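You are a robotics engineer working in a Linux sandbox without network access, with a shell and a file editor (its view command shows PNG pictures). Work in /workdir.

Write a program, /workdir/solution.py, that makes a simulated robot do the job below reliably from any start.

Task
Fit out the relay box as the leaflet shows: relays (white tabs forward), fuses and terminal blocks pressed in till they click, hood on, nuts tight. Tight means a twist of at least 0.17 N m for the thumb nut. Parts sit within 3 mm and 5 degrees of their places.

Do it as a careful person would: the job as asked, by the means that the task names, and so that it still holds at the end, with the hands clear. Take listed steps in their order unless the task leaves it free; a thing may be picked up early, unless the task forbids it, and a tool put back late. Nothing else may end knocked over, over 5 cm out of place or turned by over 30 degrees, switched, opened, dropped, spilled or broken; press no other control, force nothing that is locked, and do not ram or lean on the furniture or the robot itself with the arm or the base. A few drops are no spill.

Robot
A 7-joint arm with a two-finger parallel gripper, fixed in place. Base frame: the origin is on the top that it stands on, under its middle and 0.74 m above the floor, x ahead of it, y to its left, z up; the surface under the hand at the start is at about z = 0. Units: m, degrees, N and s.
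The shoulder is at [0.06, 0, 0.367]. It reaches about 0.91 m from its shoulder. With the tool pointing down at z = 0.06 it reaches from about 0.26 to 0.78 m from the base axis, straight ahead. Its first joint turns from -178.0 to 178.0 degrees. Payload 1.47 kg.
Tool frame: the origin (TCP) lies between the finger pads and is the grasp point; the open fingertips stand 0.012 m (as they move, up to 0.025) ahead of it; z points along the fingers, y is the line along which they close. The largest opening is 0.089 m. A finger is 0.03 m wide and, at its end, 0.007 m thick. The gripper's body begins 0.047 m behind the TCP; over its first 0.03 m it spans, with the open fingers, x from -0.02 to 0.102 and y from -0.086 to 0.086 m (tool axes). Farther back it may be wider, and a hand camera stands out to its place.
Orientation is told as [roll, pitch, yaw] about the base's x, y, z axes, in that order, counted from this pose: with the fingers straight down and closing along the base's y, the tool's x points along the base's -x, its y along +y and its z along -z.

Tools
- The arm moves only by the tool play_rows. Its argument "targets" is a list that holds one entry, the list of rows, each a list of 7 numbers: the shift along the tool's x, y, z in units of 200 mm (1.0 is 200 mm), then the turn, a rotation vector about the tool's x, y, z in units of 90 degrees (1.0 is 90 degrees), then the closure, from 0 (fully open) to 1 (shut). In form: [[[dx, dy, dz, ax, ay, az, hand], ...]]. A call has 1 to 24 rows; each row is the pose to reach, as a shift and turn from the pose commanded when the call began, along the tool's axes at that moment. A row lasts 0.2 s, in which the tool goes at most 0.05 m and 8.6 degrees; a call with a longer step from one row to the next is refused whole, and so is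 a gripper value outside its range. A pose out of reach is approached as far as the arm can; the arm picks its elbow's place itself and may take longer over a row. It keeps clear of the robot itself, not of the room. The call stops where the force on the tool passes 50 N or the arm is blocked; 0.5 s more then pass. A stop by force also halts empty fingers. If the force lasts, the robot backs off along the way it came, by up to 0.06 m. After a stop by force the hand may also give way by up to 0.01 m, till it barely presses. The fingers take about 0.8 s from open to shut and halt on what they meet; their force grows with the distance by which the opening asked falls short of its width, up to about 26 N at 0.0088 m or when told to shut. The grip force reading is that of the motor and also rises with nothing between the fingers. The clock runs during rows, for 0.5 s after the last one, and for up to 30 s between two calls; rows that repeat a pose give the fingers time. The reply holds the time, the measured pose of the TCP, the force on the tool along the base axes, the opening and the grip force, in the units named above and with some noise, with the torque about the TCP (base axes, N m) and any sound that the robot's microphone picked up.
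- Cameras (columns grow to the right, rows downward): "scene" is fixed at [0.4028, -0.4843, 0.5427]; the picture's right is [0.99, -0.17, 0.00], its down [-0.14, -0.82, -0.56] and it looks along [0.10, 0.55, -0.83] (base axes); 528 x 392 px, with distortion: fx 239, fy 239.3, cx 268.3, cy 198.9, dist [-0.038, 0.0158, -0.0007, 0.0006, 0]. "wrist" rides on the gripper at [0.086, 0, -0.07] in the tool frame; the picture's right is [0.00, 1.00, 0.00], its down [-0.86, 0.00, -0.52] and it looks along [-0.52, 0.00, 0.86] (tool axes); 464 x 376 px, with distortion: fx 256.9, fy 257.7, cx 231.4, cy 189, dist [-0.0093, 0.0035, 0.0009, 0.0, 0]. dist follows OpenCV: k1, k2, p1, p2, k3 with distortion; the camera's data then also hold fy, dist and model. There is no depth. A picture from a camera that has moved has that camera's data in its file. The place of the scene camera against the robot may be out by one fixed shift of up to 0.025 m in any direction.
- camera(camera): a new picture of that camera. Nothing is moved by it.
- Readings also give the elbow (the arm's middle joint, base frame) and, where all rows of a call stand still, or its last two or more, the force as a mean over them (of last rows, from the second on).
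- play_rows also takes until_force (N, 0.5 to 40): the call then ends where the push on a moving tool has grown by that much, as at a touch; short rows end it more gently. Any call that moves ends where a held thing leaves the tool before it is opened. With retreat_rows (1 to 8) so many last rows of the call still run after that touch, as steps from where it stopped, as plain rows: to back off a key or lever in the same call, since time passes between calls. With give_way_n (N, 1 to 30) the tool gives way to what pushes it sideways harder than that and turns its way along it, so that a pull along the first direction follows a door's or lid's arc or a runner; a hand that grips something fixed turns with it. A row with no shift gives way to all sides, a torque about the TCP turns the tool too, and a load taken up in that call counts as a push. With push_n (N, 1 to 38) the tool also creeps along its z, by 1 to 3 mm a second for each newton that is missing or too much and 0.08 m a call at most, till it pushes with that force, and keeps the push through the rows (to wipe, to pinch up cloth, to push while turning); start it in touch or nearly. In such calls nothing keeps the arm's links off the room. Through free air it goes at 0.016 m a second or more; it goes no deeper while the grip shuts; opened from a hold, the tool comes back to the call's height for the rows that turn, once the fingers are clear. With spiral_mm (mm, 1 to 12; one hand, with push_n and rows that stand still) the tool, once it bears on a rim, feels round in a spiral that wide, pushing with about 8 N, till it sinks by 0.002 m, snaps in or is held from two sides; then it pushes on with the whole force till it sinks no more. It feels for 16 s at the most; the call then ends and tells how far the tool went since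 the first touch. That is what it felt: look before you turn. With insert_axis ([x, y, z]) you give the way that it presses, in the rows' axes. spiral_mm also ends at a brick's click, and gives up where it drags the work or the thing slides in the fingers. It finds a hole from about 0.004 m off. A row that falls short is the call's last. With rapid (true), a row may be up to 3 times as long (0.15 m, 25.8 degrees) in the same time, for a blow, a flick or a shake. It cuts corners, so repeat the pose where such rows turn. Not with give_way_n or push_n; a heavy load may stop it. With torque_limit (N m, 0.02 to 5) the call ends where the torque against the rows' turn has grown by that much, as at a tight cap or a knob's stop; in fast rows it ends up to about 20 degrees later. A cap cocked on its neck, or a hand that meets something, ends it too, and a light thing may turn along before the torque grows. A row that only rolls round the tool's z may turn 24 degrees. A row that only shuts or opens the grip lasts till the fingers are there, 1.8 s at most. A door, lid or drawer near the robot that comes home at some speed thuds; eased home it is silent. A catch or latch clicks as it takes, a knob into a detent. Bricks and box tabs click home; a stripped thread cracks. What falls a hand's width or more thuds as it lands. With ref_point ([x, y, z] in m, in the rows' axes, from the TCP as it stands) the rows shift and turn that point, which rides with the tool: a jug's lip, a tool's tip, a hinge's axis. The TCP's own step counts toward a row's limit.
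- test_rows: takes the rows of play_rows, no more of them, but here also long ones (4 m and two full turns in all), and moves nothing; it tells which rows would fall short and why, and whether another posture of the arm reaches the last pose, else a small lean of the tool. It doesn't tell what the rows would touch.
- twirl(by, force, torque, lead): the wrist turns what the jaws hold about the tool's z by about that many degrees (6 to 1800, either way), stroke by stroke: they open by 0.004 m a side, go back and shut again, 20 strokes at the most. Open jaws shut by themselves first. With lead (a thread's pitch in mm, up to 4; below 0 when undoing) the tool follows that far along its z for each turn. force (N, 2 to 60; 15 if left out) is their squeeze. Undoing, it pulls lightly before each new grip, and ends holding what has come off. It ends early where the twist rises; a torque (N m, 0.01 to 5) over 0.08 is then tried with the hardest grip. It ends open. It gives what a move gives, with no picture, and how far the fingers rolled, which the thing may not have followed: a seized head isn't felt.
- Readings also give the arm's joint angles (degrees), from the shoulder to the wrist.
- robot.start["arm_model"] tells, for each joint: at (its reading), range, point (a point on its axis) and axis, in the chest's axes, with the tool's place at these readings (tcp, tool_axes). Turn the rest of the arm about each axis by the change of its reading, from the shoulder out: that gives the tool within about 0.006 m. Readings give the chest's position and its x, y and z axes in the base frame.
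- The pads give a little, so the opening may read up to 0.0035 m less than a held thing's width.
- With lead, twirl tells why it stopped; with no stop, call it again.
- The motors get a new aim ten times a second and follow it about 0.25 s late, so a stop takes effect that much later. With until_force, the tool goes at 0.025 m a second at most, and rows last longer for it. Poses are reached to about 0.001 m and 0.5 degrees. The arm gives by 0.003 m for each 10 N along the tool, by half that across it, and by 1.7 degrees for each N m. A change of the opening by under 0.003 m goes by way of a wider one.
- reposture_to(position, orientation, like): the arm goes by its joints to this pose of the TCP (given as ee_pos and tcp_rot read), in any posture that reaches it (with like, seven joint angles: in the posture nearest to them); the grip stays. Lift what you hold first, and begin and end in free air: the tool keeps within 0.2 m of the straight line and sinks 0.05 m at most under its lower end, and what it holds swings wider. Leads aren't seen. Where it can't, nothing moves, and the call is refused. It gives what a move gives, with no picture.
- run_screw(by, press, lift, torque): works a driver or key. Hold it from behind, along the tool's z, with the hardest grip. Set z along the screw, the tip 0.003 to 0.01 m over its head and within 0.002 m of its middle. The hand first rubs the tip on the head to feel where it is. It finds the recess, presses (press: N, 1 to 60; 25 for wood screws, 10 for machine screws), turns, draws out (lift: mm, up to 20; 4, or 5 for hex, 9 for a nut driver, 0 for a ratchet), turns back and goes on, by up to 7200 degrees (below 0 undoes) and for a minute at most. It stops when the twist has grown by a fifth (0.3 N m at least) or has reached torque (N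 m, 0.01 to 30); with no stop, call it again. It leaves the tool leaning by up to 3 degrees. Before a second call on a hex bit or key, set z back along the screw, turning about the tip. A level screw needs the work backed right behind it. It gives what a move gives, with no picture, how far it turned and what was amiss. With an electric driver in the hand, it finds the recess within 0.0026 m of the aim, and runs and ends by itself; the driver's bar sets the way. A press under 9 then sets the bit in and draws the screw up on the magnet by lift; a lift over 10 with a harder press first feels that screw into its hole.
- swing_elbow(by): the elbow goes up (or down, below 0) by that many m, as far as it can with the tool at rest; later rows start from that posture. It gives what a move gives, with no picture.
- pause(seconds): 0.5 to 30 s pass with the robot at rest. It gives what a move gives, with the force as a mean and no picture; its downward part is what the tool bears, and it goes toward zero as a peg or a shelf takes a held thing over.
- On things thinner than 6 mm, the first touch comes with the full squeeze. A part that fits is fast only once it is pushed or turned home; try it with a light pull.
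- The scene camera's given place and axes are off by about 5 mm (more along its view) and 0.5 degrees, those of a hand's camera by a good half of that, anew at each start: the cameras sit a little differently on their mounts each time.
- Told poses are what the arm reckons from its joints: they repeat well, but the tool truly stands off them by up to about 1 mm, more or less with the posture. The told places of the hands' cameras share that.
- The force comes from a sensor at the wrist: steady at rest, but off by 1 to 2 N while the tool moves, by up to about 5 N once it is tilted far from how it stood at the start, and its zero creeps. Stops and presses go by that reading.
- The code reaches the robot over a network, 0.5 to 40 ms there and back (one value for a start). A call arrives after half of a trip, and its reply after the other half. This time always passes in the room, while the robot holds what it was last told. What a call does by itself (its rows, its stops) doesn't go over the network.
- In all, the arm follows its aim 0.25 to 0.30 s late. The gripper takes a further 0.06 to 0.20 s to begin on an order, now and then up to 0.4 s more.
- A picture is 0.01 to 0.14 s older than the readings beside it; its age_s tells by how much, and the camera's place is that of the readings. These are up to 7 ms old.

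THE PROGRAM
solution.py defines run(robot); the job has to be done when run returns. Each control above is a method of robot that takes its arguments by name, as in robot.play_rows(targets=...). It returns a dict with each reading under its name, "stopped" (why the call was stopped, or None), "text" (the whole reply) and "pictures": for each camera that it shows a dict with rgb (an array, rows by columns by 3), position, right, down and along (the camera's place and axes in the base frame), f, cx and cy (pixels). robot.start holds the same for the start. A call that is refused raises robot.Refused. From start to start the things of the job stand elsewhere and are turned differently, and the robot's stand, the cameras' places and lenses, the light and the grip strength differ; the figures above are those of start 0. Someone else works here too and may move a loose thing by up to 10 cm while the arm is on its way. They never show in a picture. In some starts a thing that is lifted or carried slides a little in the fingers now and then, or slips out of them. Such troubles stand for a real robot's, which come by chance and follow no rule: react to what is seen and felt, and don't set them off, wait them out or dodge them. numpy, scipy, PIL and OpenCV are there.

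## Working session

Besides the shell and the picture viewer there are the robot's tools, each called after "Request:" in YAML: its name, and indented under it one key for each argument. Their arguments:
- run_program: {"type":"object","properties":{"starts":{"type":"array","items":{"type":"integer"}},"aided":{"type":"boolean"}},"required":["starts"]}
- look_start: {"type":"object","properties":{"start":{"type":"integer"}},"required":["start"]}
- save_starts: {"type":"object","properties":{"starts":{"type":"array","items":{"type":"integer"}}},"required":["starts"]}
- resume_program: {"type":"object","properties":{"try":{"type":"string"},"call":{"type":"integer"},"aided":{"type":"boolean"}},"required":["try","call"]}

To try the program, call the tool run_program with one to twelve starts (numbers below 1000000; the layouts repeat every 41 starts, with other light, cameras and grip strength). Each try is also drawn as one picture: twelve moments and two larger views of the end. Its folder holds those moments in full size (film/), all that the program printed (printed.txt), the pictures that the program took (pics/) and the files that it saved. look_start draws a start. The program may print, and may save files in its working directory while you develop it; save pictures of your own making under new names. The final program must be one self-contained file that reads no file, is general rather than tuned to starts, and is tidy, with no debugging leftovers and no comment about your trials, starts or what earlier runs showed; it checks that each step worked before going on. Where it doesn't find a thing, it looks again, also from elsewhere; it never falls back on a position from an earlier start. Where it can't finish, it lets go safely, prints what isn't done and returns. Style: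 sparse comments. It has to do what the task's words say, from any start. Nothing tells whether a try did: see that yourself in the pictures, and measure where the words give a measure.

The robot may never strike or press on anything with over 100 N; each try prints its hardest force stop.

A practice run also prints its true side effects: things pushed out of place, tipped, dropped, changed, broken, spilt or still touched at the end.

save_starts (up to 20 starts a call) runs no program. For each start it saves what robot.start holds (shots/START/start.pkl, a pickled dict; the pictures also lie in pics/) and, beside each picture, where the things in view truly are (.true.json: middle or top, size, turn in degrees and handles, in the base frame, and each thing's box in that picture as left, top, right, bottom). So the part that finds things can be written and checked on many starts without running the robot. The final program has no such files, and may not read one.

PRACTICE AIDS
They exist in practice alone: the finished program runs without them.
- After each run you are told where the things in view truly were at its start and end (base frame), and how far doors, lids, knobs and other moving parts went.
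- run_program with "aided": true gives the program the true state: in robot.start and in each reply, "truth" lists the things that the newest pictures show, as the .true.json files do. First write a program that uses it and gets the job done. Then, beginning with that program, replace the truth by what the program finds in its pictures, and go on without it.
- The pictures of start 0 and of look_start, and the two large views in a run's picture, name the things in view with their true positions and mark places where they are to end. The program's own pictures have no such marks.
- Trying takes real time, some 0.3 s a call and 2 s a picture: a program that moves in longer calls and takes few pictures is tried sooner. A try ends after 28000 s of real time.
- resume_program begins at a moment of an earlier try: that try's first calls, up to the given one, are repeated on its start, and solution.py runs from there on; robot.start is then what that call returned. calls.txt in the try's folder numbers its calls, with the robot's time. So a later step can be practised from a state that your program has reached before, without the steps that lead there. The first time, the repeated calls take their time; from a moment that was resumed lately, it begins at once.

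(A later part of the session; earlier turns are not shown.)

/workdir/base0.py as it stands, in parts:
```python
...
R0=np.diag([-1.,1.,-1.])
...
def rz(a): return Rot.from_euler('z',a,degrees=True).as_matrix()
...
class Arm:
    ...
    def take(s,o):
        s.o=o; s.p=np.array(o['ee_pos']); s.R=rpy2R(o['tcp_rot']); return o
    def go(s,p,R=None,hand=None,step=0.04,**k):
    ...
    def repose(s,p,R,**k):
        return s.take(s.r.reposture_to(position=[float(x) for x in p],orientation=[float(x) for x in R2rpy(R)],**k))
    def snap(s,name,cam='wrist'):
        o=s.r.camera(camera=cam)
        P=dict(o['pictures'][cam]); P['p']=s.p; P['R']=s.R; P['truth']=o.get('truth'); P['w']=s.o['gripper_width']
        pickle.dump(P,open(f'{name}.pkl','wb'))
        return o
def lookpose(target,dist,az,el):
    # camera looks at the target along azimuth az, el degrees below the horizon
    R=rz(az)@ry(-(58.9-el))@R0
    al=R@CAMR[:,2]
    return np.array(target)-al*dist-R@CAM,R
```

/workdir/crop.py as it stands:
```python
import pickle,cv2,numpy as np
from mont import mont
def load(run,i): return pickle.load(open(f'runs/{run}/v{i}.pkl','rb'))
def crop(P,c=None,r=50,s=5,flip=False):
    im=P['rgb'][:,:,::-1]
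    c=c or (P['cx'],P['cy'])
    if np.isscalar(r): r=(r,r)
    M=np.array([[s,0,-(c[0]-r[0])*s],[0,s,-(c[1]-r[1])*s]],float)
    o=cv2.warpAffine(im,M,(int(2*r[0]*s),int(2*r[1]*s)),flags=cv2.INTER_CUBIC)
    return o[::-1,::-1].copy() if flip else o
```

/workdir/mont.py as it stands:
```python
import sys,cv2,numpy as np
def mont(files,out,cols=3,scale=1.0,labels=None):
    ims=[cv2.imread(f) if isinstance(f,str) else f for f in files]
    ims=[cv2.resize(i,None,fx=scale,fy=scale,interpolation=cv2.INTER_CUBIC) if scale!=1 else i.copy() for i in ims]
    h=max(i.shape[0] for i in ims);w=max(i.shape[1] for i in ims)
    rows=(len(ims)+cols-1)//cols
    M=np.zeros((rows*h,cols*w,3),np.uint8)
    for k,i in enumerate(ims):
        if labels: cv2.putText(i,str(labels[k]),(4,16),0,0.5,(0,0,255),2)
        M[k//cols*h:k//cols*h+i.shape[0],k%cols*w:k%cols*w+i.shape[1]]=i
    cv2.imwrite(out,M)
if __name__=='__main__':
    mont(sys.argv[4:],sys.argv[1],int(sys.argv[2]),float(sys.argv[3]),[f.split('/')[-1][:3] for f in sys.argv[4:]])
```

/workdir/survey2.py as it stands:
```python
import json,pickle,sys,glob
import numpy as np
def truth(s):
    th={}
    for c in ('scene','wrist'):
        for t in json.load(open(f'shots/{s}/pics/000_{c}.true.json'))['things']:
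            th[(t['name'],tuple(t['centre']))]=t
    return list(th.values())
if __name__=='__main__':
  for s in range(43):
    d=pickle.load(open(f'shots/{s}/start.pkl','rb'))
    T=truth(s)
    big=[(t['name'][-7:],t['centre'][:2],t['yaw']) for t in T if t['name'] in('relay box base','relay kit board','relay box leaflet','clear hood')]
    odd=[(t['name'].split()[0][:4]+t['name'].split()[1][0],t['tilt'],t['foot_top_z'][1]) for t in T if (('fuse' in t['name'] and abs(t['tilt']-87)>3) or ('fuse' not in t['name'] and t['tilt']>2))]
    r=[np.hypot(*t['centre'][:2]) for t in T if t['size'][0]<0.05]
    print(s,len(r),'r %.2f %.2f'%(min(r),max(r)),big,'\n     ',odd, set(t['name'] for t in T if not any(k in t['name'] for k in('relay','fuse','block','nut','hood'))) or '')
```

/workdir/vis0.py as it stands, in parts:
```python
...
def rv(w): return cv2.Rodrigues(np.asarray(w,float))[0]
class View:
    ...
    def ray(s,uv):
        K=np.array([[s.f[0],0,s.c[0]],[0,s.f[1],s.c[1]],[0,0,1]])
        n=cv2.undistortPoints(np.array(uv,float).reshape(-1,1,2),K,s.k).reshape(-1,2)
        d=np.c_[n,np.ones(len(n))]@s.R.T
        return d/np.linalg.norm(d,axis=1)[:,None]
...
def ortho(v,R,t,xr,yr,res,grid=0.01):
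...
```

View /workdir/v/m.png

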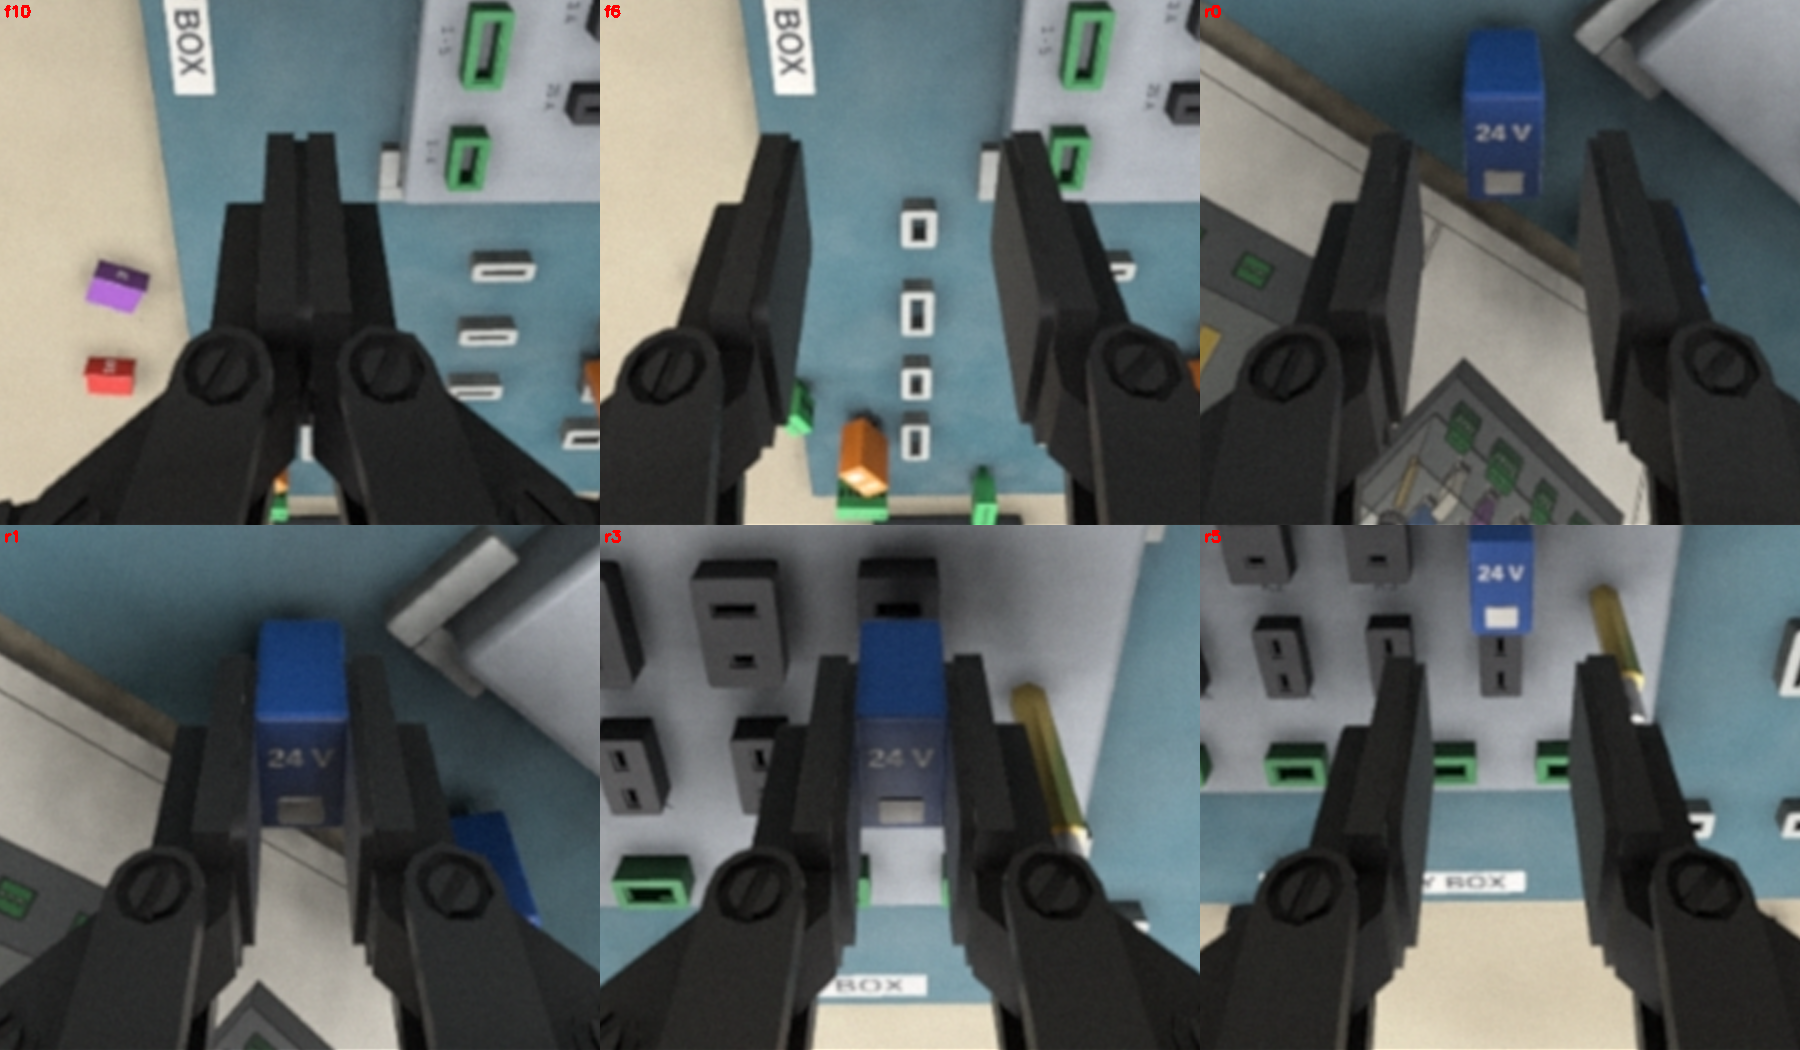

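```bash
cd /workdir; cat > layouts.py <<'E'
from survey2 import truth
from vis0 import *
def boardpose(s):
    for ss in (s%41,s%41+41):
        try: T=truth(ss)
        except FileNotFoundError: continue
        for nm,off in (('relay kit board',0),('relay box base',0.02),('relay box leaflet',0.268)):
            for t in T:
                if t['name']==nm:
                    R=rz(t['yaw']); return R,np.array([*t['centre'][:2],0])-R@[0,off,0],nm
    man={6:(180,.38,-.32),13:(180,.38,-.32),22:(0,.32,.32)}
    if s%41 in man:
        a,x,y=man[s%41]; return rz(a),np.array([x,y,0]),'man'
if __name__=='__main__':
    allp=[]
    for s in range(41):
        b=boardpose(s)
        if b is None: print(s,None); continue
        R,B,nm=b
        d=pickle.load(open(f'shots/{s}/start.pkl','rb'))
        T=truth(s)
        P=np.array([R.T@(np.array(t['centre'])-B) for t in T if t['size'][0]<0.05]); allp.append(P)
        rs=[np.hypot(t['centre'][0]-0.06,t['centre'][1]) for t in T if t['size'][0]<0.05]
        h=[t for t in T if 'hood' in t['name']][0]
        print(s,'yaw',round(np.degrees(np.arctan2(R[1,0],R[0,0]))),'robot',np.round(-R.T@B,2)[:2],'x %.2f %.2f y %.2f %.2f'%(P[:,0].min(),P[:,0].max(),P[:,1].min(),P[:,1].max()),'rs %.2f %.2f'%(min(rs),max(rs)),'hood',np.round(R.T@(np.array(h['centre'])-B),2)[:2],'cam',np.round(R.T@(d['pictures']['scene']['position']-B),2),'tcp',np.round(R.T@(np.array(d['ee_pos'])-B),2))
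E
python3 layouts.py; python3 -c "
from layouts import *
from mont import mont
S=[0,6,7,11,14,37]
ims=[]
for s in S:
    R,B,_=boardpose(s); d=pickle.load(open(f'shots/{s}/start.pkl','rb'))
    ims.append(ortho(View(d['pictures']['scene']),R,B,(-0.8,0.8),(-0.6,0.5),0.002,0.1))
mont(ims,'v/m.png',2,1,S)
"
```

```text
0 yaw -45 robot [-0.37 -0.32] x -0.16 0.37 y -0.21 0.14 rs 0.22 0.74 hood [-0.25  0.04] cam [ 0.26 -0.38  0.54] tcp [ 0.01 -0.31  0.27]
1 yaw -45 robot [-0.22 -0.32] x -0.23 0.41 y -0.24 0.13 rs 0.16 0.67 hood [-0.24  0.08] cam [ 0.28 -0.5   0.55] tcp [-0.1   0.2   0.34]
2 yaw -45 robot [-0.32 -0.32] x -0.23 0.41 y -0.22 0.14 rs 0.22 0.73 hood [-0.25  0.05] cam [-0.72  0.18  0.55] tcp [-0.19  0.13  0.35]
3 yaw -45 robot [-0.37 -0.32] x -0.28 0.36 y -0.20 0.14 rs 0.24 0.78 hood [-0.31  0.1 ] cam [-0.78  0.16  0.71] tcp [ 0.16 -0.33  0.27]
4 yaw -45 robot [-0.42 -0.32] x -0.26 0.40 y -0.21 0.14 rs 0.34 0.81 hood [-0.29  0.03] cam [-0.72  0.06  0.7 ] tcp [-0.27  0.19  0.27]
5 yaw -45 robot [-0.27 -0.32] x -0.16 0.39 y -0.22 0.16 rs 0.17 0.70 hood [-0.24  0.05] cam [-0.68  0.16  0.54] tcp [-0.11  0.16  0.31]
6 yaw 180 robot [ 0.38 -0.32] x -0.14 0.32 y -0.27 0.15 rs 0.13 0.57 hood [-0.24  0.04] cam [-0.02  0.16  0.55] tcp [-0.06 -0.32  0.35]
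7 yaw -90 robot [-0.22 -0.32] x -0.27 0.39 y -0.21 0.13 rs 0.18 0.72 hood [-0.23  0.06] cam [0.42 0.07 0.54] tcp [-0.01 -0.    0.29]
8 yaw -45 robot [-0.27 -0.32] x -0.10 0.42 y -0.25 0.14 rs 0.16 0.69 hood [-0.24  0.05] cam [ 0.47 -0.48  0.7 ] tcp [0.03 0.03 0.3 ]
9 yaw 0 robot [-0.32 -0.32] x -0.10 0.37 y -0.22 0.18 rs 0.27 0.74 hood [-0.24  0.04] cam [ 0.07 -0.8   0.71] tcp [0.02 0.01 0.31]
10 None
11 yaw 0 robot [-0.32 -0.32] x -0.28 0.42 y -0.15 0.15 rs 0.23 0.79 hood [-0.24  0.05] cam [0.08 0.17 0.54] tcp [-0.07  0.08  0.33]
12 yaw -45 robot [-0.32 -0.32] x -0.12 0.39 y -0.17 0.20 rs 0.19 0.75 hood [-0.25  0.04] cam [ 0.29 -0.61  0.7 ] tcp [ 0.17 -0.13  0.27]
13 yaw 180 robot [ 0.38 -0.32] x -0.18 0.39 y -0.23 0.13 rs 0.14 0.57 hood [-0.24  0.04] cam [-0.01 -0.8   0.55] tcp [0.35 0.07 0.34]
14 yaw -90 robot [ 0.38 -0.32] x -0.21 0.41 y -0.23 0.17 rs 0.17 0.61 hood [-0.29  0.08] cam [-0.26  0.07  0.7 ] tcp [-0.07 -0.33  0.28]
15 yaw -45 robot [-0.22 -0.32] x -0.34 0.39 y -0.18 0.18 rs 0.15 0.68 hood [-0.36 -0.05] cam [-0.52  0.07  0.7 ] tcp [0.08 0.03 0.33]
16 yaw -45 robot [-0.37 -0.32] x -0.23 0.42 y -0.22 0.11 rs 0.21 0.76 hood [-0.25  0.05] cam [ 0.14 -0.5   0.55] tcp [-0.18  0.18  0.26]
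17 yaw -45 robot [-0.32 -0.32] x -0.16 0.39 y -0.19 0.14 rs 0.18 0.74 hood [-0.25  0.04] cam [ 0.19 -0.5   0.55] tcp [-0.06  0.05  0.28]
18 None
19 yaw -45 robot [-0.22 -0.32] x -0.02 0.44 y -0.17 0.17 rs 0.19 0.70 hood [-0.25  0.04] cam [-0.52  0.07  0.54] tcp [ 0.18 -0.09  0.28]
20 yaw -90 robot [-0.32 -0.32] x -0.13 0.36 y -0.26 0.19 rs 0.24 0.78 hood [-0.28  0.06] cam [ 0.17 -0.26  0.54] tcp [0.01 0.05 0.25]
21 yaw 0 robot [-0.42 -0.32] x -0.29 0.38 y -0.19 0.13 rs 0.28 0.84 hood [-0.24  0.04] cam [-0.35  0.18  0.55] tcp [ 0.01 -0.21  0.36]
22 yaw 0 robot [-0.32 -0.32] x -0.27 0.39 y -0.12 0.14 rs 0.24 0.79 hood [-0.24  0.04] cam [0.08 0.16 0.54] tcp [ 0.21 -0.41  0.26]
23 yaw -45 robot [-0.22 -0.32] x -0.17 0.37 y -0.24 0.15 rs 0.12 0.62 hood [-0.28  0.06] cam [ 0.4  -0.38  0.7 ] tcp [ 0.01 -0.    0.36]
24 yaw -45 robot [-0.32 -0.32] x -0.16 0.39 y -0.19 0.19 rs 0.15 0.78 hood [-0.25  0.04] cam [-0.72  0.17  0.55] tcp [ 0.14 -0.23  0.26]
25 yaw -45 robot [-0.32 -0.32] x -0.18 0.39 y -0.15 0.14 rs 0.27 0.69 hood [-0.25  0.04] cam [-0.5   0.17  0.55] tcp [ 0.07 -0.07  0.27]
26 yaw -45 robot [-0.42 -0.32] x -0.17 0.36 y -0.19 0.13 rs 0.27 0.80 hood [-0.24  0.05] cam [ 0.19 -0.6   0.55] tcp [-0.08 -0.04  0.29]
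27 yaw -45 robot [-0.27 -0.32] x -0.28 0.32 y -0.24 0.13 rs 0.14 0.65 hood [-0.29  0.05] cam [ 0.33 -0.6   0.55] tcp [-0.26  0.09  0.34]
28 yaw -90 robot [-0.27 -0.32] x -0.10 0.38 y -0.23 0.20 rs 0.24 0.75 hood [-0.27  0.06] cam [0.37 0.07 0.54] tcp [ 0.19 -0.1   0.27]
29 yaw -45 robot [-0.32 -0.32] x -0.13 0.39 y -0.22 0.15 rs 0.26 0.79 hood [-0.26  0.08] cam [-0.62  0.06  0.55] tcp [-0.14  0.18  0.29]
30 yaw -90 robot [-0.22 -0.32] x -0.25 0.41 y -0.16 0.15 rs 0.17 0.71 hood [-0.24  0.05] cam [-0.7  -0.11  0.55] tcp [ 0.19 -0.02  0.27]
31 yaw -45 robot [-0.32 -0.32] x -0.15 0.44 y -0.19 0.13 rs 0.17 0.80 hood [-0.25  0.04] cam [ 0.31 -0.38  0.54] tcp [ 0.06 -0.32  0.32]
32 yaw -45 robot [-0.37 -0.32] x -0.18 0.43 y -0.18 0.15 rs 0.29 0.82 hood [-0.29  0.08] cam [ 0.03 -0.62  0.55] tcp [ 0.05 -0.13  0.3 ]
33 yaw -45 robot [-0.32 -0.32] x -0.06 0.41 y -0.17 0.15 rs 0.33 0.76 hood [-0.19  0.  ] cam [ 0.07 -0.62  0.55] tcp [ 0.03 -0.02  0.3 ]
34 None
35 yaw -45 robot [-0.22 -0.32] x -0.19 0.39 y -0.22 0.14 rs 0.16 0.67 hood [-0.25  0.05] cam [ 0.29 -0.49  0.55] tcp [-0.07  0.13  0.34]
36 yaw -45 robot [-0.32 -0.32] x -0.17 0.42 y -0.21 0.14 rs 0.16 0.73 hood [-0.25  0.04] cam [-0.5   0.18  0.54] tcp [-0.04  0.05  0.33]
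37 yaw -135 robot [ 0.38 -0.32] x -0.19 0.41 y -0.21 0.15 rs 0.12 0.67 hood [-0.25  0.05] cam [0.68 0.07 0.55] tcp [0.27 0.2  0.31]
38 yaw -45 robot [-0.2  -0.33] x -0.18 0.42 y -0.21 0.19 rs 0.11 0.69 hood [-0.22  0.04] cam [ 0.42 -0.39  0.7 ] tcp [-0.17  0.08  0.3 ]
39 yaw -45 robot [-0.32 -0.32] x -0.20 0.36 y -0.23 0.14 rs 0.20 0.75 hood [-0.25  0.04] cam [ 0.18 -0.72  0.71] tcp [-0.15  0.07  0.29]
40 yaw -90 robot [-0.12 -0.32] x -0.08 0.43 y -0.21 0.15 rs 0.15 0.64 hood [-0.25  0.08] cam [0.51 0.08 0.55] tcp [-0.19  0.11  0.31]
```

View /workdir/v/m.png

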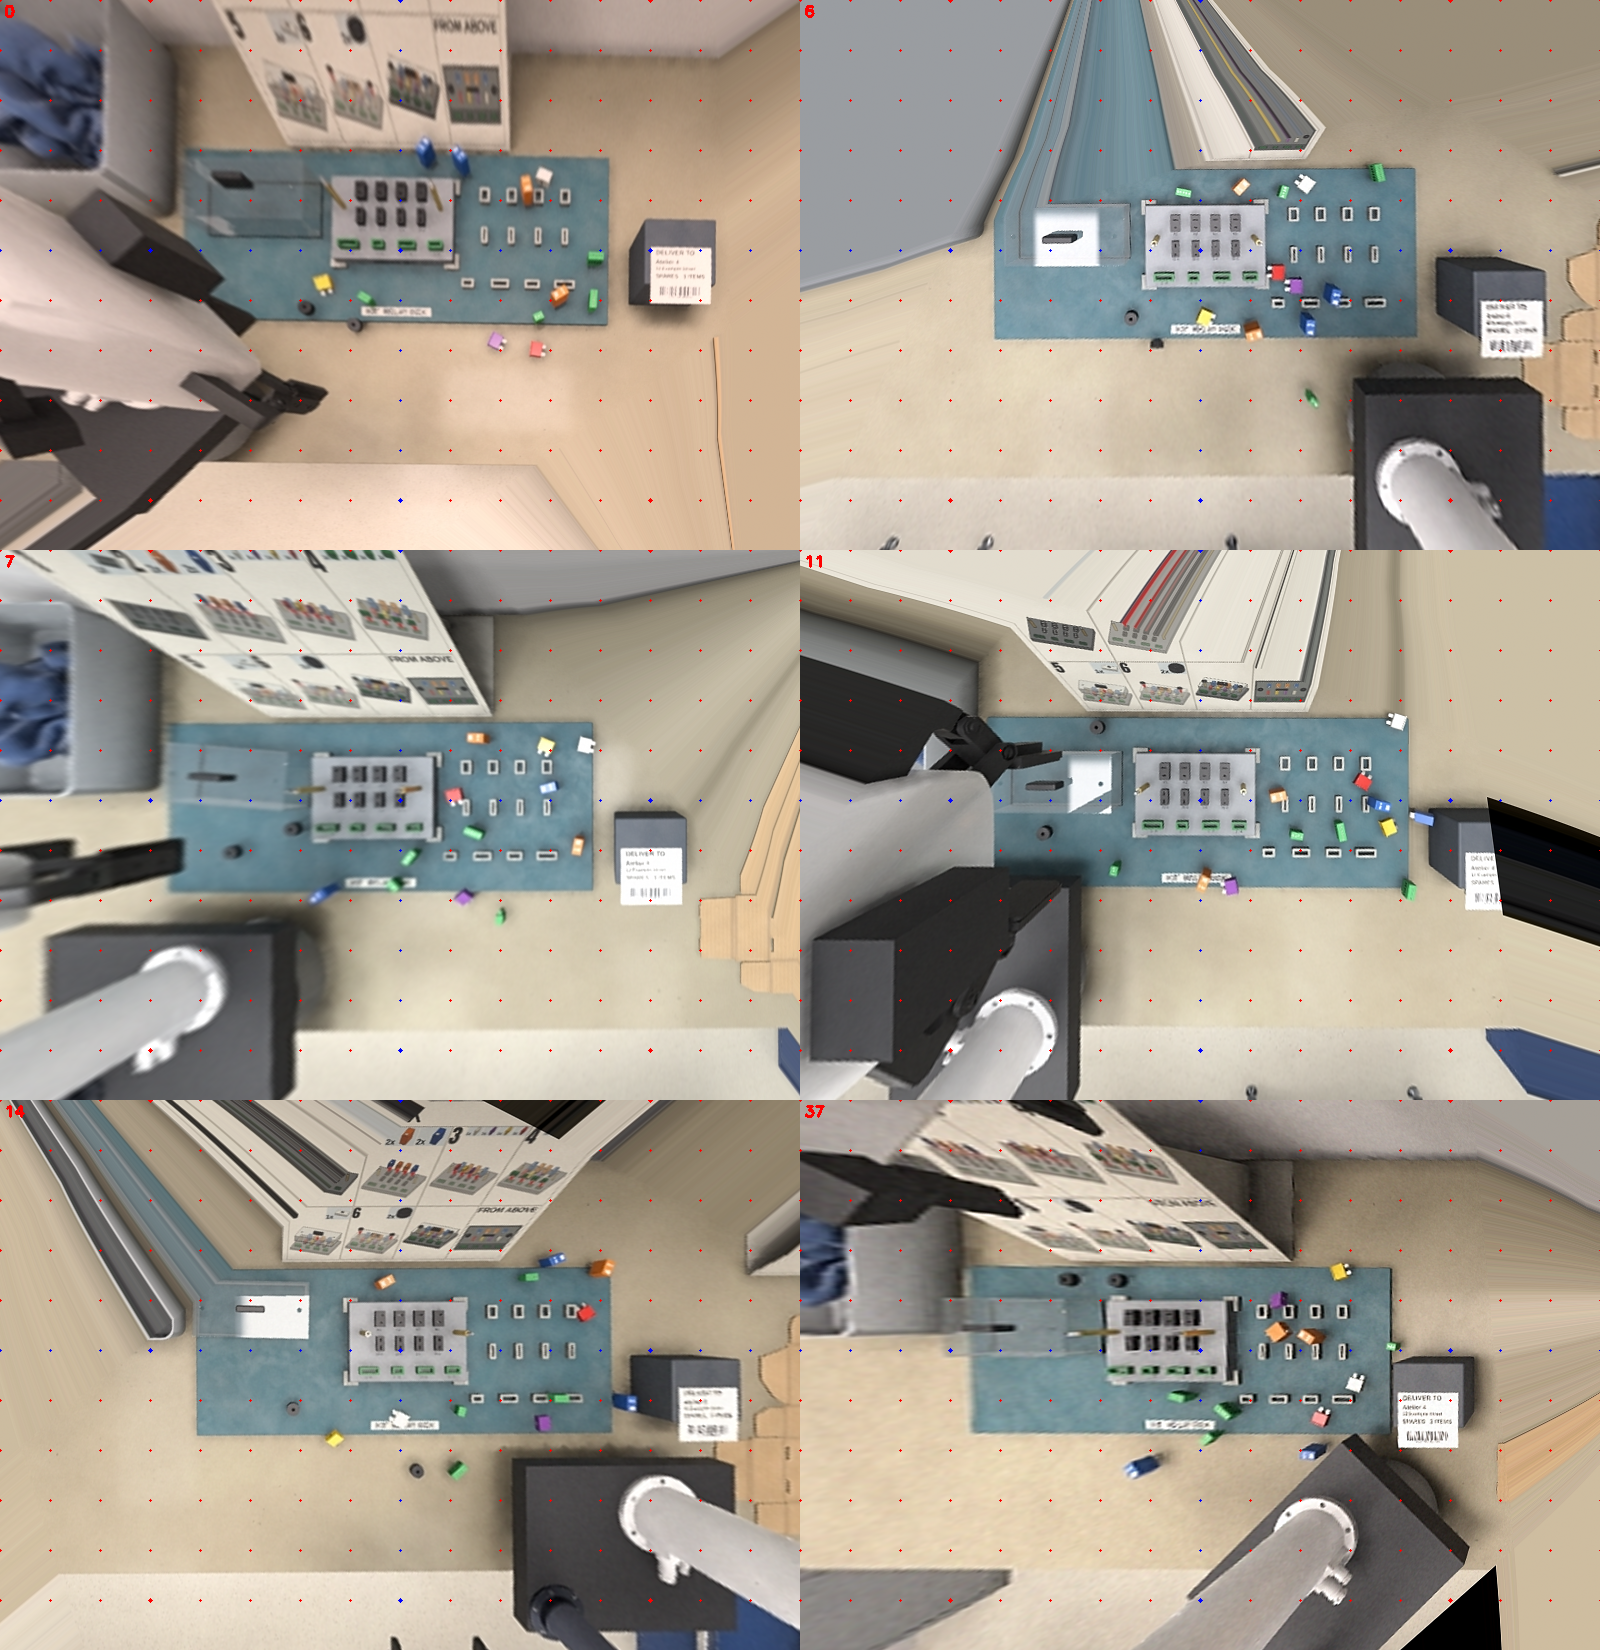

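```bash
cd /workdir; cat base0.py > solution.py; cat >> solution.py <<'E'
def run(robot):
    LOG=open('log.txt','w')
    def P(*x): print(*x,file=LOG,flush=True)
    a=Arm(robot)
    c=robot.start['pictures']['scene']
    rt,dn,al=c['right'],c['down'],c['along']
    # tool across the view
    z=dn; 
    for k,(x,h) in enumerate(((rt,0),(-al,0),(-al,0.8),(al,0.8))):
        R=np.c_[x,np.cross(z,x),z]
        p=c['position']+al*0.33+dn*0.13
        try:
            a.repose(p,R); a.go(a.p,hand=h); a.snap(f's{k}','scene'); P(k,a.o['joint angles'])
        except robot.Refused as e: P(k,e)
    for k,(t,d,az,el) in enumerate((([0.14,0,0.04],0.3,180,35),([0.14,-0.13,0.04],0.3,140,40),([0.14,0.2,0.05],0.33,200,45))):
        p,R=lookpose(t,d,az,el)
        try:
            a.repose(p,R); a.go(a.p,hand=0); a.snap(f'p{k}'); P(k,a.o['joint angles'],a.p)
        except robot.Refused as e: P(k,e)
    # tracking
    p=np.array([0.5,-0.2,0.2]); R=rz(180)@R0
    a.repose(p,R); cp,cR=p.copy(),R.copy()
    def rel(d,n=1,still=0,**k):
        nonlocal cp
        dd=cR.T@np.array(d)
        rows=[[*(dd*(i+1)/n/0.2),0,0,0,0] for i in range(n)]; rows+=[rows[-1]]*still
        o=a.take(robot.play_rows(targets=[[[float(x) for x in r] for r in rows]],**k)); cp=cp+d
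        P(d,n,still,np.round((a.p-cp)*1e3,1),np.round(Rot.from_matrix(a.R@cR.T).as_rotvec(degrees=True),1),o['time_s'])
    rel([0,0,0]); rel([0,0,0])
    for i in range(2):
        rel([0,0,-0.04],2); rel([0,0,0]); rel([0,0,-0.01],4,2); rel([0,0,-0.002],2); rel([0.001,0,0]); rel([0.0005,0,0]); rel([-0.0005,0,0]);rel([-0.0005,0,0]); rel([0,0,0.05],2,3)
    P(robot.test_rows(targets=[[[0,0,0.2,0,0,0,0],[2,0,0,0,0,0,0]]]))
    P(robot.test_rows(targets=[[[0,0,0.2,0,0,0,0]]]))
    P(robot.test_rows(targets=[[[0,0,0,0,0,1.5,0],[0,0,0,0,0,3,0]]]))
    Rb=rz(-45.05); B=np.array([0.5024,-0.0215,0.0])
    w=lambda x,y,z: B+Rb@np.array([x,y,z])
    D=lambda yaw: rz(yaw-45.05)@R0
    a.repose(w(0.087,-0.02,0.15),D(0)); a.go(a.p,hand=1)
    for dx,depth in ((0,10),(0,12),(0,14),(0,16),(0.0125,17),(0.015,17),(0.0175,8)):
        z=0.085+0.0245-depth*1e-3
        a.go(w(0.087+dx,-0.005,z),D(0))
        a.go(w(0.087+dx,0.017,z),until_force=2,step=0.0015); P(dx,depth,np.round(Rb.T@(a.p-B)*1e3,1),a.o['stopped'] is not None)
        a.go(w(0.087+dx,-0.005,z))
E
```

```text
(no output)
```

Request:
run_program:
  starts: [0]

```text
start 0: the program ran to its end; ended at 78 s after 68 calls; force stops 0; side effects: none; picture: runs/008_start0/film.png
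truly, at the start (base frame, m): clear hood middle [0.346, 0.17, 0.044], turned -45.0 degrees; blue relay middle [0.662, -0.035, 0.026], turned 177.0 degrees; orange relay middle [0.618, -0.335, 0.026], turned -103.0 degrees; orange relay middle [0.711, -0.156, 0.026], turned -33.0 degrees; blue relay middle [0.627, 0.019, 0.026], turned 101.0 degrees; red fuse middle [0.529, -0.373, 0.005], turned 128.0 degrees; yellow fuse middle [0.326, -0.013, 0.013], turned 62.0 degrees; purple fuse middle [0.484, -0.308, 0.005], turned 109.0 degrees; white fuse middle [0.766, -0.149, 0.013], turned -156.0 degrees; six-way terminal block middle [0.659, -0.382, 0.021], turned 41.0 degrees; three-way terminal block middle [0.566, -0.335, 0.021], turned 160.0 degrees; five-way terminal block middle [0.717, -0.33, 0.021], turned 133.0 degrees; four-way terminal block middle [0.365, -0.093, 0.021], turned 103.0 degrees; thumb nut middle [0.315, -0.101, 0.009], turned -64.0 degrees; thumb nut middle [0.274, -0.022, 0.015], turned 48.0 degrees; relay kit board middle [0.488, -0.035, 0.009], turned -45.0 degrees
truly, at the end (base frame, m): clear hood middle [0.346, 0.17, 0.044], turned -45.0 degrees; blue relay middle [0.662, -0.035, 0.026], turned 177.0 degrees; orange relay middle [0.618, -0.335, 0.026], turned -103.0 degrees; orange relay middle [0.711, -0.156, 0.026], turned -33.0 degrees; blue relay middle [0.627, 0.019, 0.026], turned 101.0 degrees; red fuse middle [0.529, -0.373, 0.005], turned 128.0 degrees; yellow fuse middle [0.326, -0.013, 0.013], turned 62.0 degrees; purple fuse middle [0.484, -0.308, 0.005], turned 109.0 degrees; white fuse middle [0.766, -0.149, 0.013], turned -156.0 degrees; six-way terminal block middle [0.659, -0.382, 0.021], turned 41.0 degrees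; three-way terminal block middle [0.566, -0.335, 0.021], turned 160.0 degrees; five-way terminal block middle [0.717, -0.33, 0.021], turned 133.0 degrees; four-way terminal block middle [0.365, -0.093, 0.021], turned 103.0 degrees; thumb nut middle [0.315, -0.101, 0.009], turned -64.0 degrees; thumb nut middle [0.274, -0.022, 0.015], turned 48.0 degrees; relay box base middle [0.502, -0.021, 0.047], turned -45.0 degrees
```

```bash
cd /workdir; R=$(ls -d runs/* | tail -1); cat $R/log.txt; python3 -c "
from vis0 import *
from mont import mont
import os
ims=[]
for k in range(4):
    if not os.path.exists(f'$R/s{k}.pkl'): continue
    P=pickle.load(open(f'$R/s{k}.pkl','rb')); v=View(P); R=P['R']
    A=np.c_[R[:,0],-R[:,2],R[:,1]] if k==0 else np.c_[R[:,1],-R[:,2],R[:,0]]
    ims.append(ortho(v,A,P['p'],(-0.14,0.14),(-0.04,0.33),0.0006,0.01))
for k in range(3):
    if os.path.exists(f'$R/p{k}.pkl'): ims.append(pickle.load(open(f'$R/p{k}.pkl','rb'))['rgb'][::-1,::-1,::-1])
mont(ims,'v/m.png',4)
"
```

```text
0 [-5.3, 23.6, -31.6, 126.0, -80.7, 38.9, 46.7]
1 [26.6, 44.6, -68.1, 129.5, -50.0, 15.8, 120.4]
2 [26.6, 44.6, -68.1, 129.5, -50.0, 15.8, 120.4]
3 [-7.0, 23.1, -29.7, 126.1, -81.6, 39.3, -42.8]
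0 [21.9, -15.2, -22.5, 156.6, -5.9, 61.6, 5.1] [2.787e-01 1.000e-04 1.826e-01]
1 [-1.2, -14.3, -47.2, 149.4, -14.1, 60.3, 3.4] [ 0.2363 -0.2106  0.1944]
2 [43.2, -11.7, 2.9, 143.7, 7.7, 60.8, 21.8] [0.265  0.245  0.2362]
[0, 0, 0] 1 0 [-0.7 -0.2 -0.1] [-0.1 -0.1 -0. ] 27.1
[0, 0, 0] 1 0 [-0.6 -0.1 -0.1] [-0.1 -0.1 -0.1] 27.9
[0, 0, -0.04] 2 0 [ 0.2 -0.4  0.3] [-0.1  0.  -0.1] 28.8
[0, 0, 0] 1 0 [-0.2 -0.4 -0.3] [-0.1 -0.1 -0.1] 29.6
[0, 0, -0.01] 4 2 [ 0.5 -0.3  0. ] [-0.1 -0.1 -0.1] 31.3
[0, 0, -0.002] 2 0 [-0.3 -0.3 -0.1] [-0.1 -0.1 -0.1] 32.3
[0.001, 0, 0] 1 0 [-0.5 -0.3 -0.5] [-0.1 -0.1 -0.1] 33.0
[0.0005, 0, 0] 1 0 [ 0.1  0.3 -0.3] [-0.1 -0.1 -0. ] 33.8
[-0.0005, 0, 0] 1 0 [ 0.5  0.1 -0.3] [-0.1 -0.1 -0.1] 34.5
[-0.0005, 0, 0] 1 0 [ 0.1  0.5 -0.4] [-0.1 -0.1 -0.1] 35.3
[0, 0, 0.05] 2 3 [-0.4  0.3 -0.1] [-0.1 -0.1 -0.1] 36.9
[0, 0, -0.04] 2 0 [-0.   0.1  0.1] [-0.1  0.   0. ] 37.8
[0, 0, 0] 1 0 [-0.2  0.2  0.2] [-0.1 -0.1 -0.1] 38.6
[0, 0, -0.01] 4 2 [-0.3  0.1 -0.2] [-0.1  0.  -0.1] 40.3
[0, 0, -0.002] 2 0 [-0.   0.2 -0.1] [-0.1 -0.1 -0.1] 41.3
[0.001, 0, 0] 1 0 [ 0.1 -0.1  0.1] [-0.1 -0.1 -0.1] 42.0
[0.0005, 0, 0] 1 0 [-0.6 -0.1 -0.1] [-0.1 -0.1 -0.1] 42.8
[-0.0005, 0, 0] 1 0 [-0.  -0.1  0. ] [-0.1 -0.1 -0.1] 43.5
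[-0.0005, 0, 0] 1 0 [ 0.5 -0.1  0. ] [-0.1 -0.1 -0.1] 44.3
[0, 0, 0.05] 2 3 [-0.4 -0.4 -0.1] [-0.1 -0.1 -0.1] 45.9
{'stopped': None, 'text': 'would fall short: row 2 (row 2: the arm is stretched; short by 0.148 m and 0.0 degrees; no clear posture reaches the last pose from here)', 'would fall short': 'row 2 (row 2: the arm is stretched; short by 0.148 m and 0.0 degrees; no clear posture reaches the last pose from here)', 'pictures': {}}
{'stopped': None, 'text': 'every row is in reach', 'every row is in reach': '', 'pictures': {}}
{'stopped': None, 'text': 'would fall short: row 2 (row 2: joint 7 at its end (1 is at the shoulder); short by 0.0 m and 22.0 degrees; another posture of the arm reaches the last pose)', 'would fall short': 'row 2 (row 2: joint 7 at its end (1 is at the shoulder); short by 0.0 m and 22.0 degrees; another posture of the arm reaches the last pose)', 'pictures': {}}
0 10 [86.8  1.3 99.5] True
0 12 [86.9  1.3 97.2] True
0 14 [86.9  1.3 95.4] True
0 16 [87.3  1.3 93.5] True
0.0125 17 [99.5  5.7 92.4] True
0.015 17 [102.8   6.2  92.7] True
0.0175 8 [104.4  16.2 101.4] True
```

View /workdir/v/m.png

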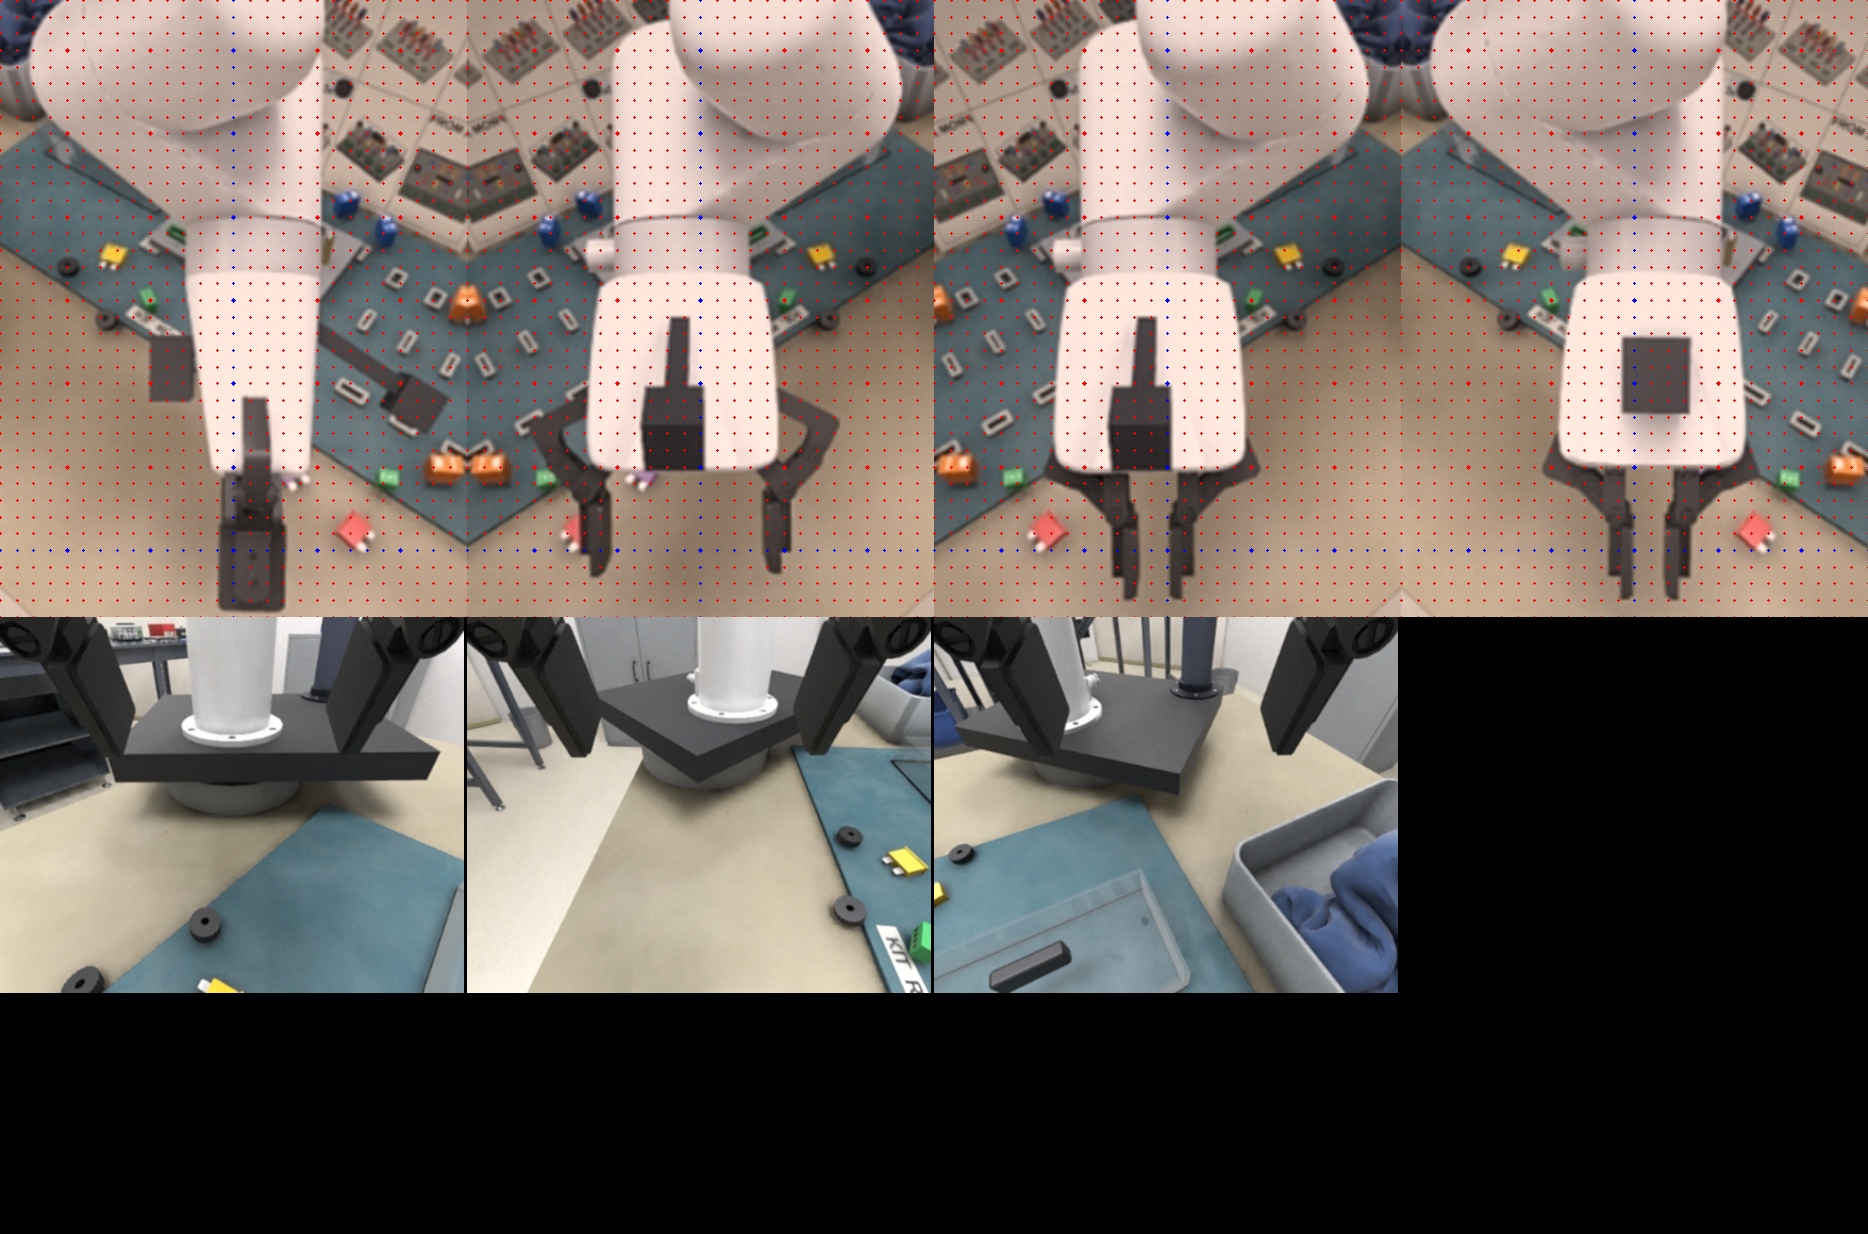

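```bash
cd /workdir
python3 - <<'E'
from vis0 import *
import pickle
g,ps,cs=pickle.load(open('box0.pkl','rb'))
def tri(obs):
    A=np.zeros((3,3));b=np.zeros(3)
    for v,uv in obs:
        d=v.ray([uv])[0];M=np.eye(3)-np.outer(d,d);A+=M;b+=M@v.p
    return np.linalg.solve(A,b)
V=[View(pickle.load(open(f'runs/008_start0/p{k}.pkl','rb')),cs[0]) for k in range(3)]
U=lambda k,x,y:(V[k],(463-(x-467*k),375-(y-617)))
def onz(o,z):
    v,uv=o;d=v.ray([uv])[0];return np.round(v.p+d*(z-v.p[2])/d[2],3)
print('left front top',tri([U(0,439,752),U(2,1180,774)]),'bot',tri([U(0,428,779),U(2,1179,795)]))
print('right front top',tri([U(0,113,753),U(1,696,754),U(2,955,727)]),tri([U(0,116,780),U(1,698,781)]))
print('back',onz(U(2,1222,680),0.1),onz(U(0,157,696),0.1),'pole',onz(U(2,1195,690),0.105),onz(U(2,1171,690),0.105),'foot',onz(U(0,233,813),0),onz(U(1,706,795),0))
d=pickle.load(open('shots/0/start.pkl','rb'));m=d['arm_model']
pt=np.array(m['point']);ax=np.array(m['axis']);tcp=np.array(m['tcp']);Rt=np.array(m['tool_axes']).T
for i in range(6,-1,-1):
    R=rv(-ax[i]/np.linalg.norm(ax[i])*np.radians(m['at'][i]))
    pt[i+1:]=(pt[i+1:]-pt[i])@R.T+pt[i];ax[i+1:]=ax[i+1:]@R.T;tcp=R@(tcp-pt[i])+pt[i];Rt=R@Rt
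print(np.round(pt,4),np.round(ax,3),np.round(tcp,4),np.round(Rt,3))
from crop import load
from mont import mont
Rb,B=ps[0]; B=B*[1,1,0]
a=ortho(View(load('006_start0',11),cs[0]),Rb,B+[0,0,0.017],(0.09,0.39),(-0.14,0.12),0.0004)
b=ortho(View(load('006_start0',14),cs[0]),Rb,B+[0,0,0.056],(-0.39,-0.09),(-0.1,0.16),0.0004)
mont([a,b],'v/m.png',2)
E
```

```text
left front top [0.13830998 0.21642318 0.10135688] bot [0.14029799 0.21675772 0.07059917]
right front top [ 0.13608748 -0.12688051  0.10166688] [ 0.13808676 -0.12857384  0.07066075]
back [-0.172  0.207  0.1  ] [-0.138 -0.143  0.1  ] pole [-0.094  0.173  0.105] [-0.081  0.132  0.105] foot [0.106 0.001 0.   ] [ 0.096 -0.078  0.   ]
[[ 6.000e-02  0.000e+00  0.000e+00]
 [ 6.000e-02  0.000e+00  0.000e+00]
 [ 6.000e-02  0.000e+00  2.930e-01]
 [ 1.125e-01 -0.000e+00  2.930e-01]
 [ 3.500e-02 -1.000e-04  6.356e-01]
 [ 3.500e-02 -1.000e-04  6.356e-01]
 [-4.100e-02 -0.000e+00  7.326e-01]] [[ 0.  0.  1.]
 [-0.  1.  0.]
 [ 0.  0.  1.]
 [-0.  1.  0.]
 [ 0. -0.  1.]
 [ 0.  1.  0.]
 [ 0. -0.  1.]] [-0.041   0.      0.8824] [[-1.  0.  0.]
 [-0. -1. -0.]
 [ 0. -0.  1.]]
```

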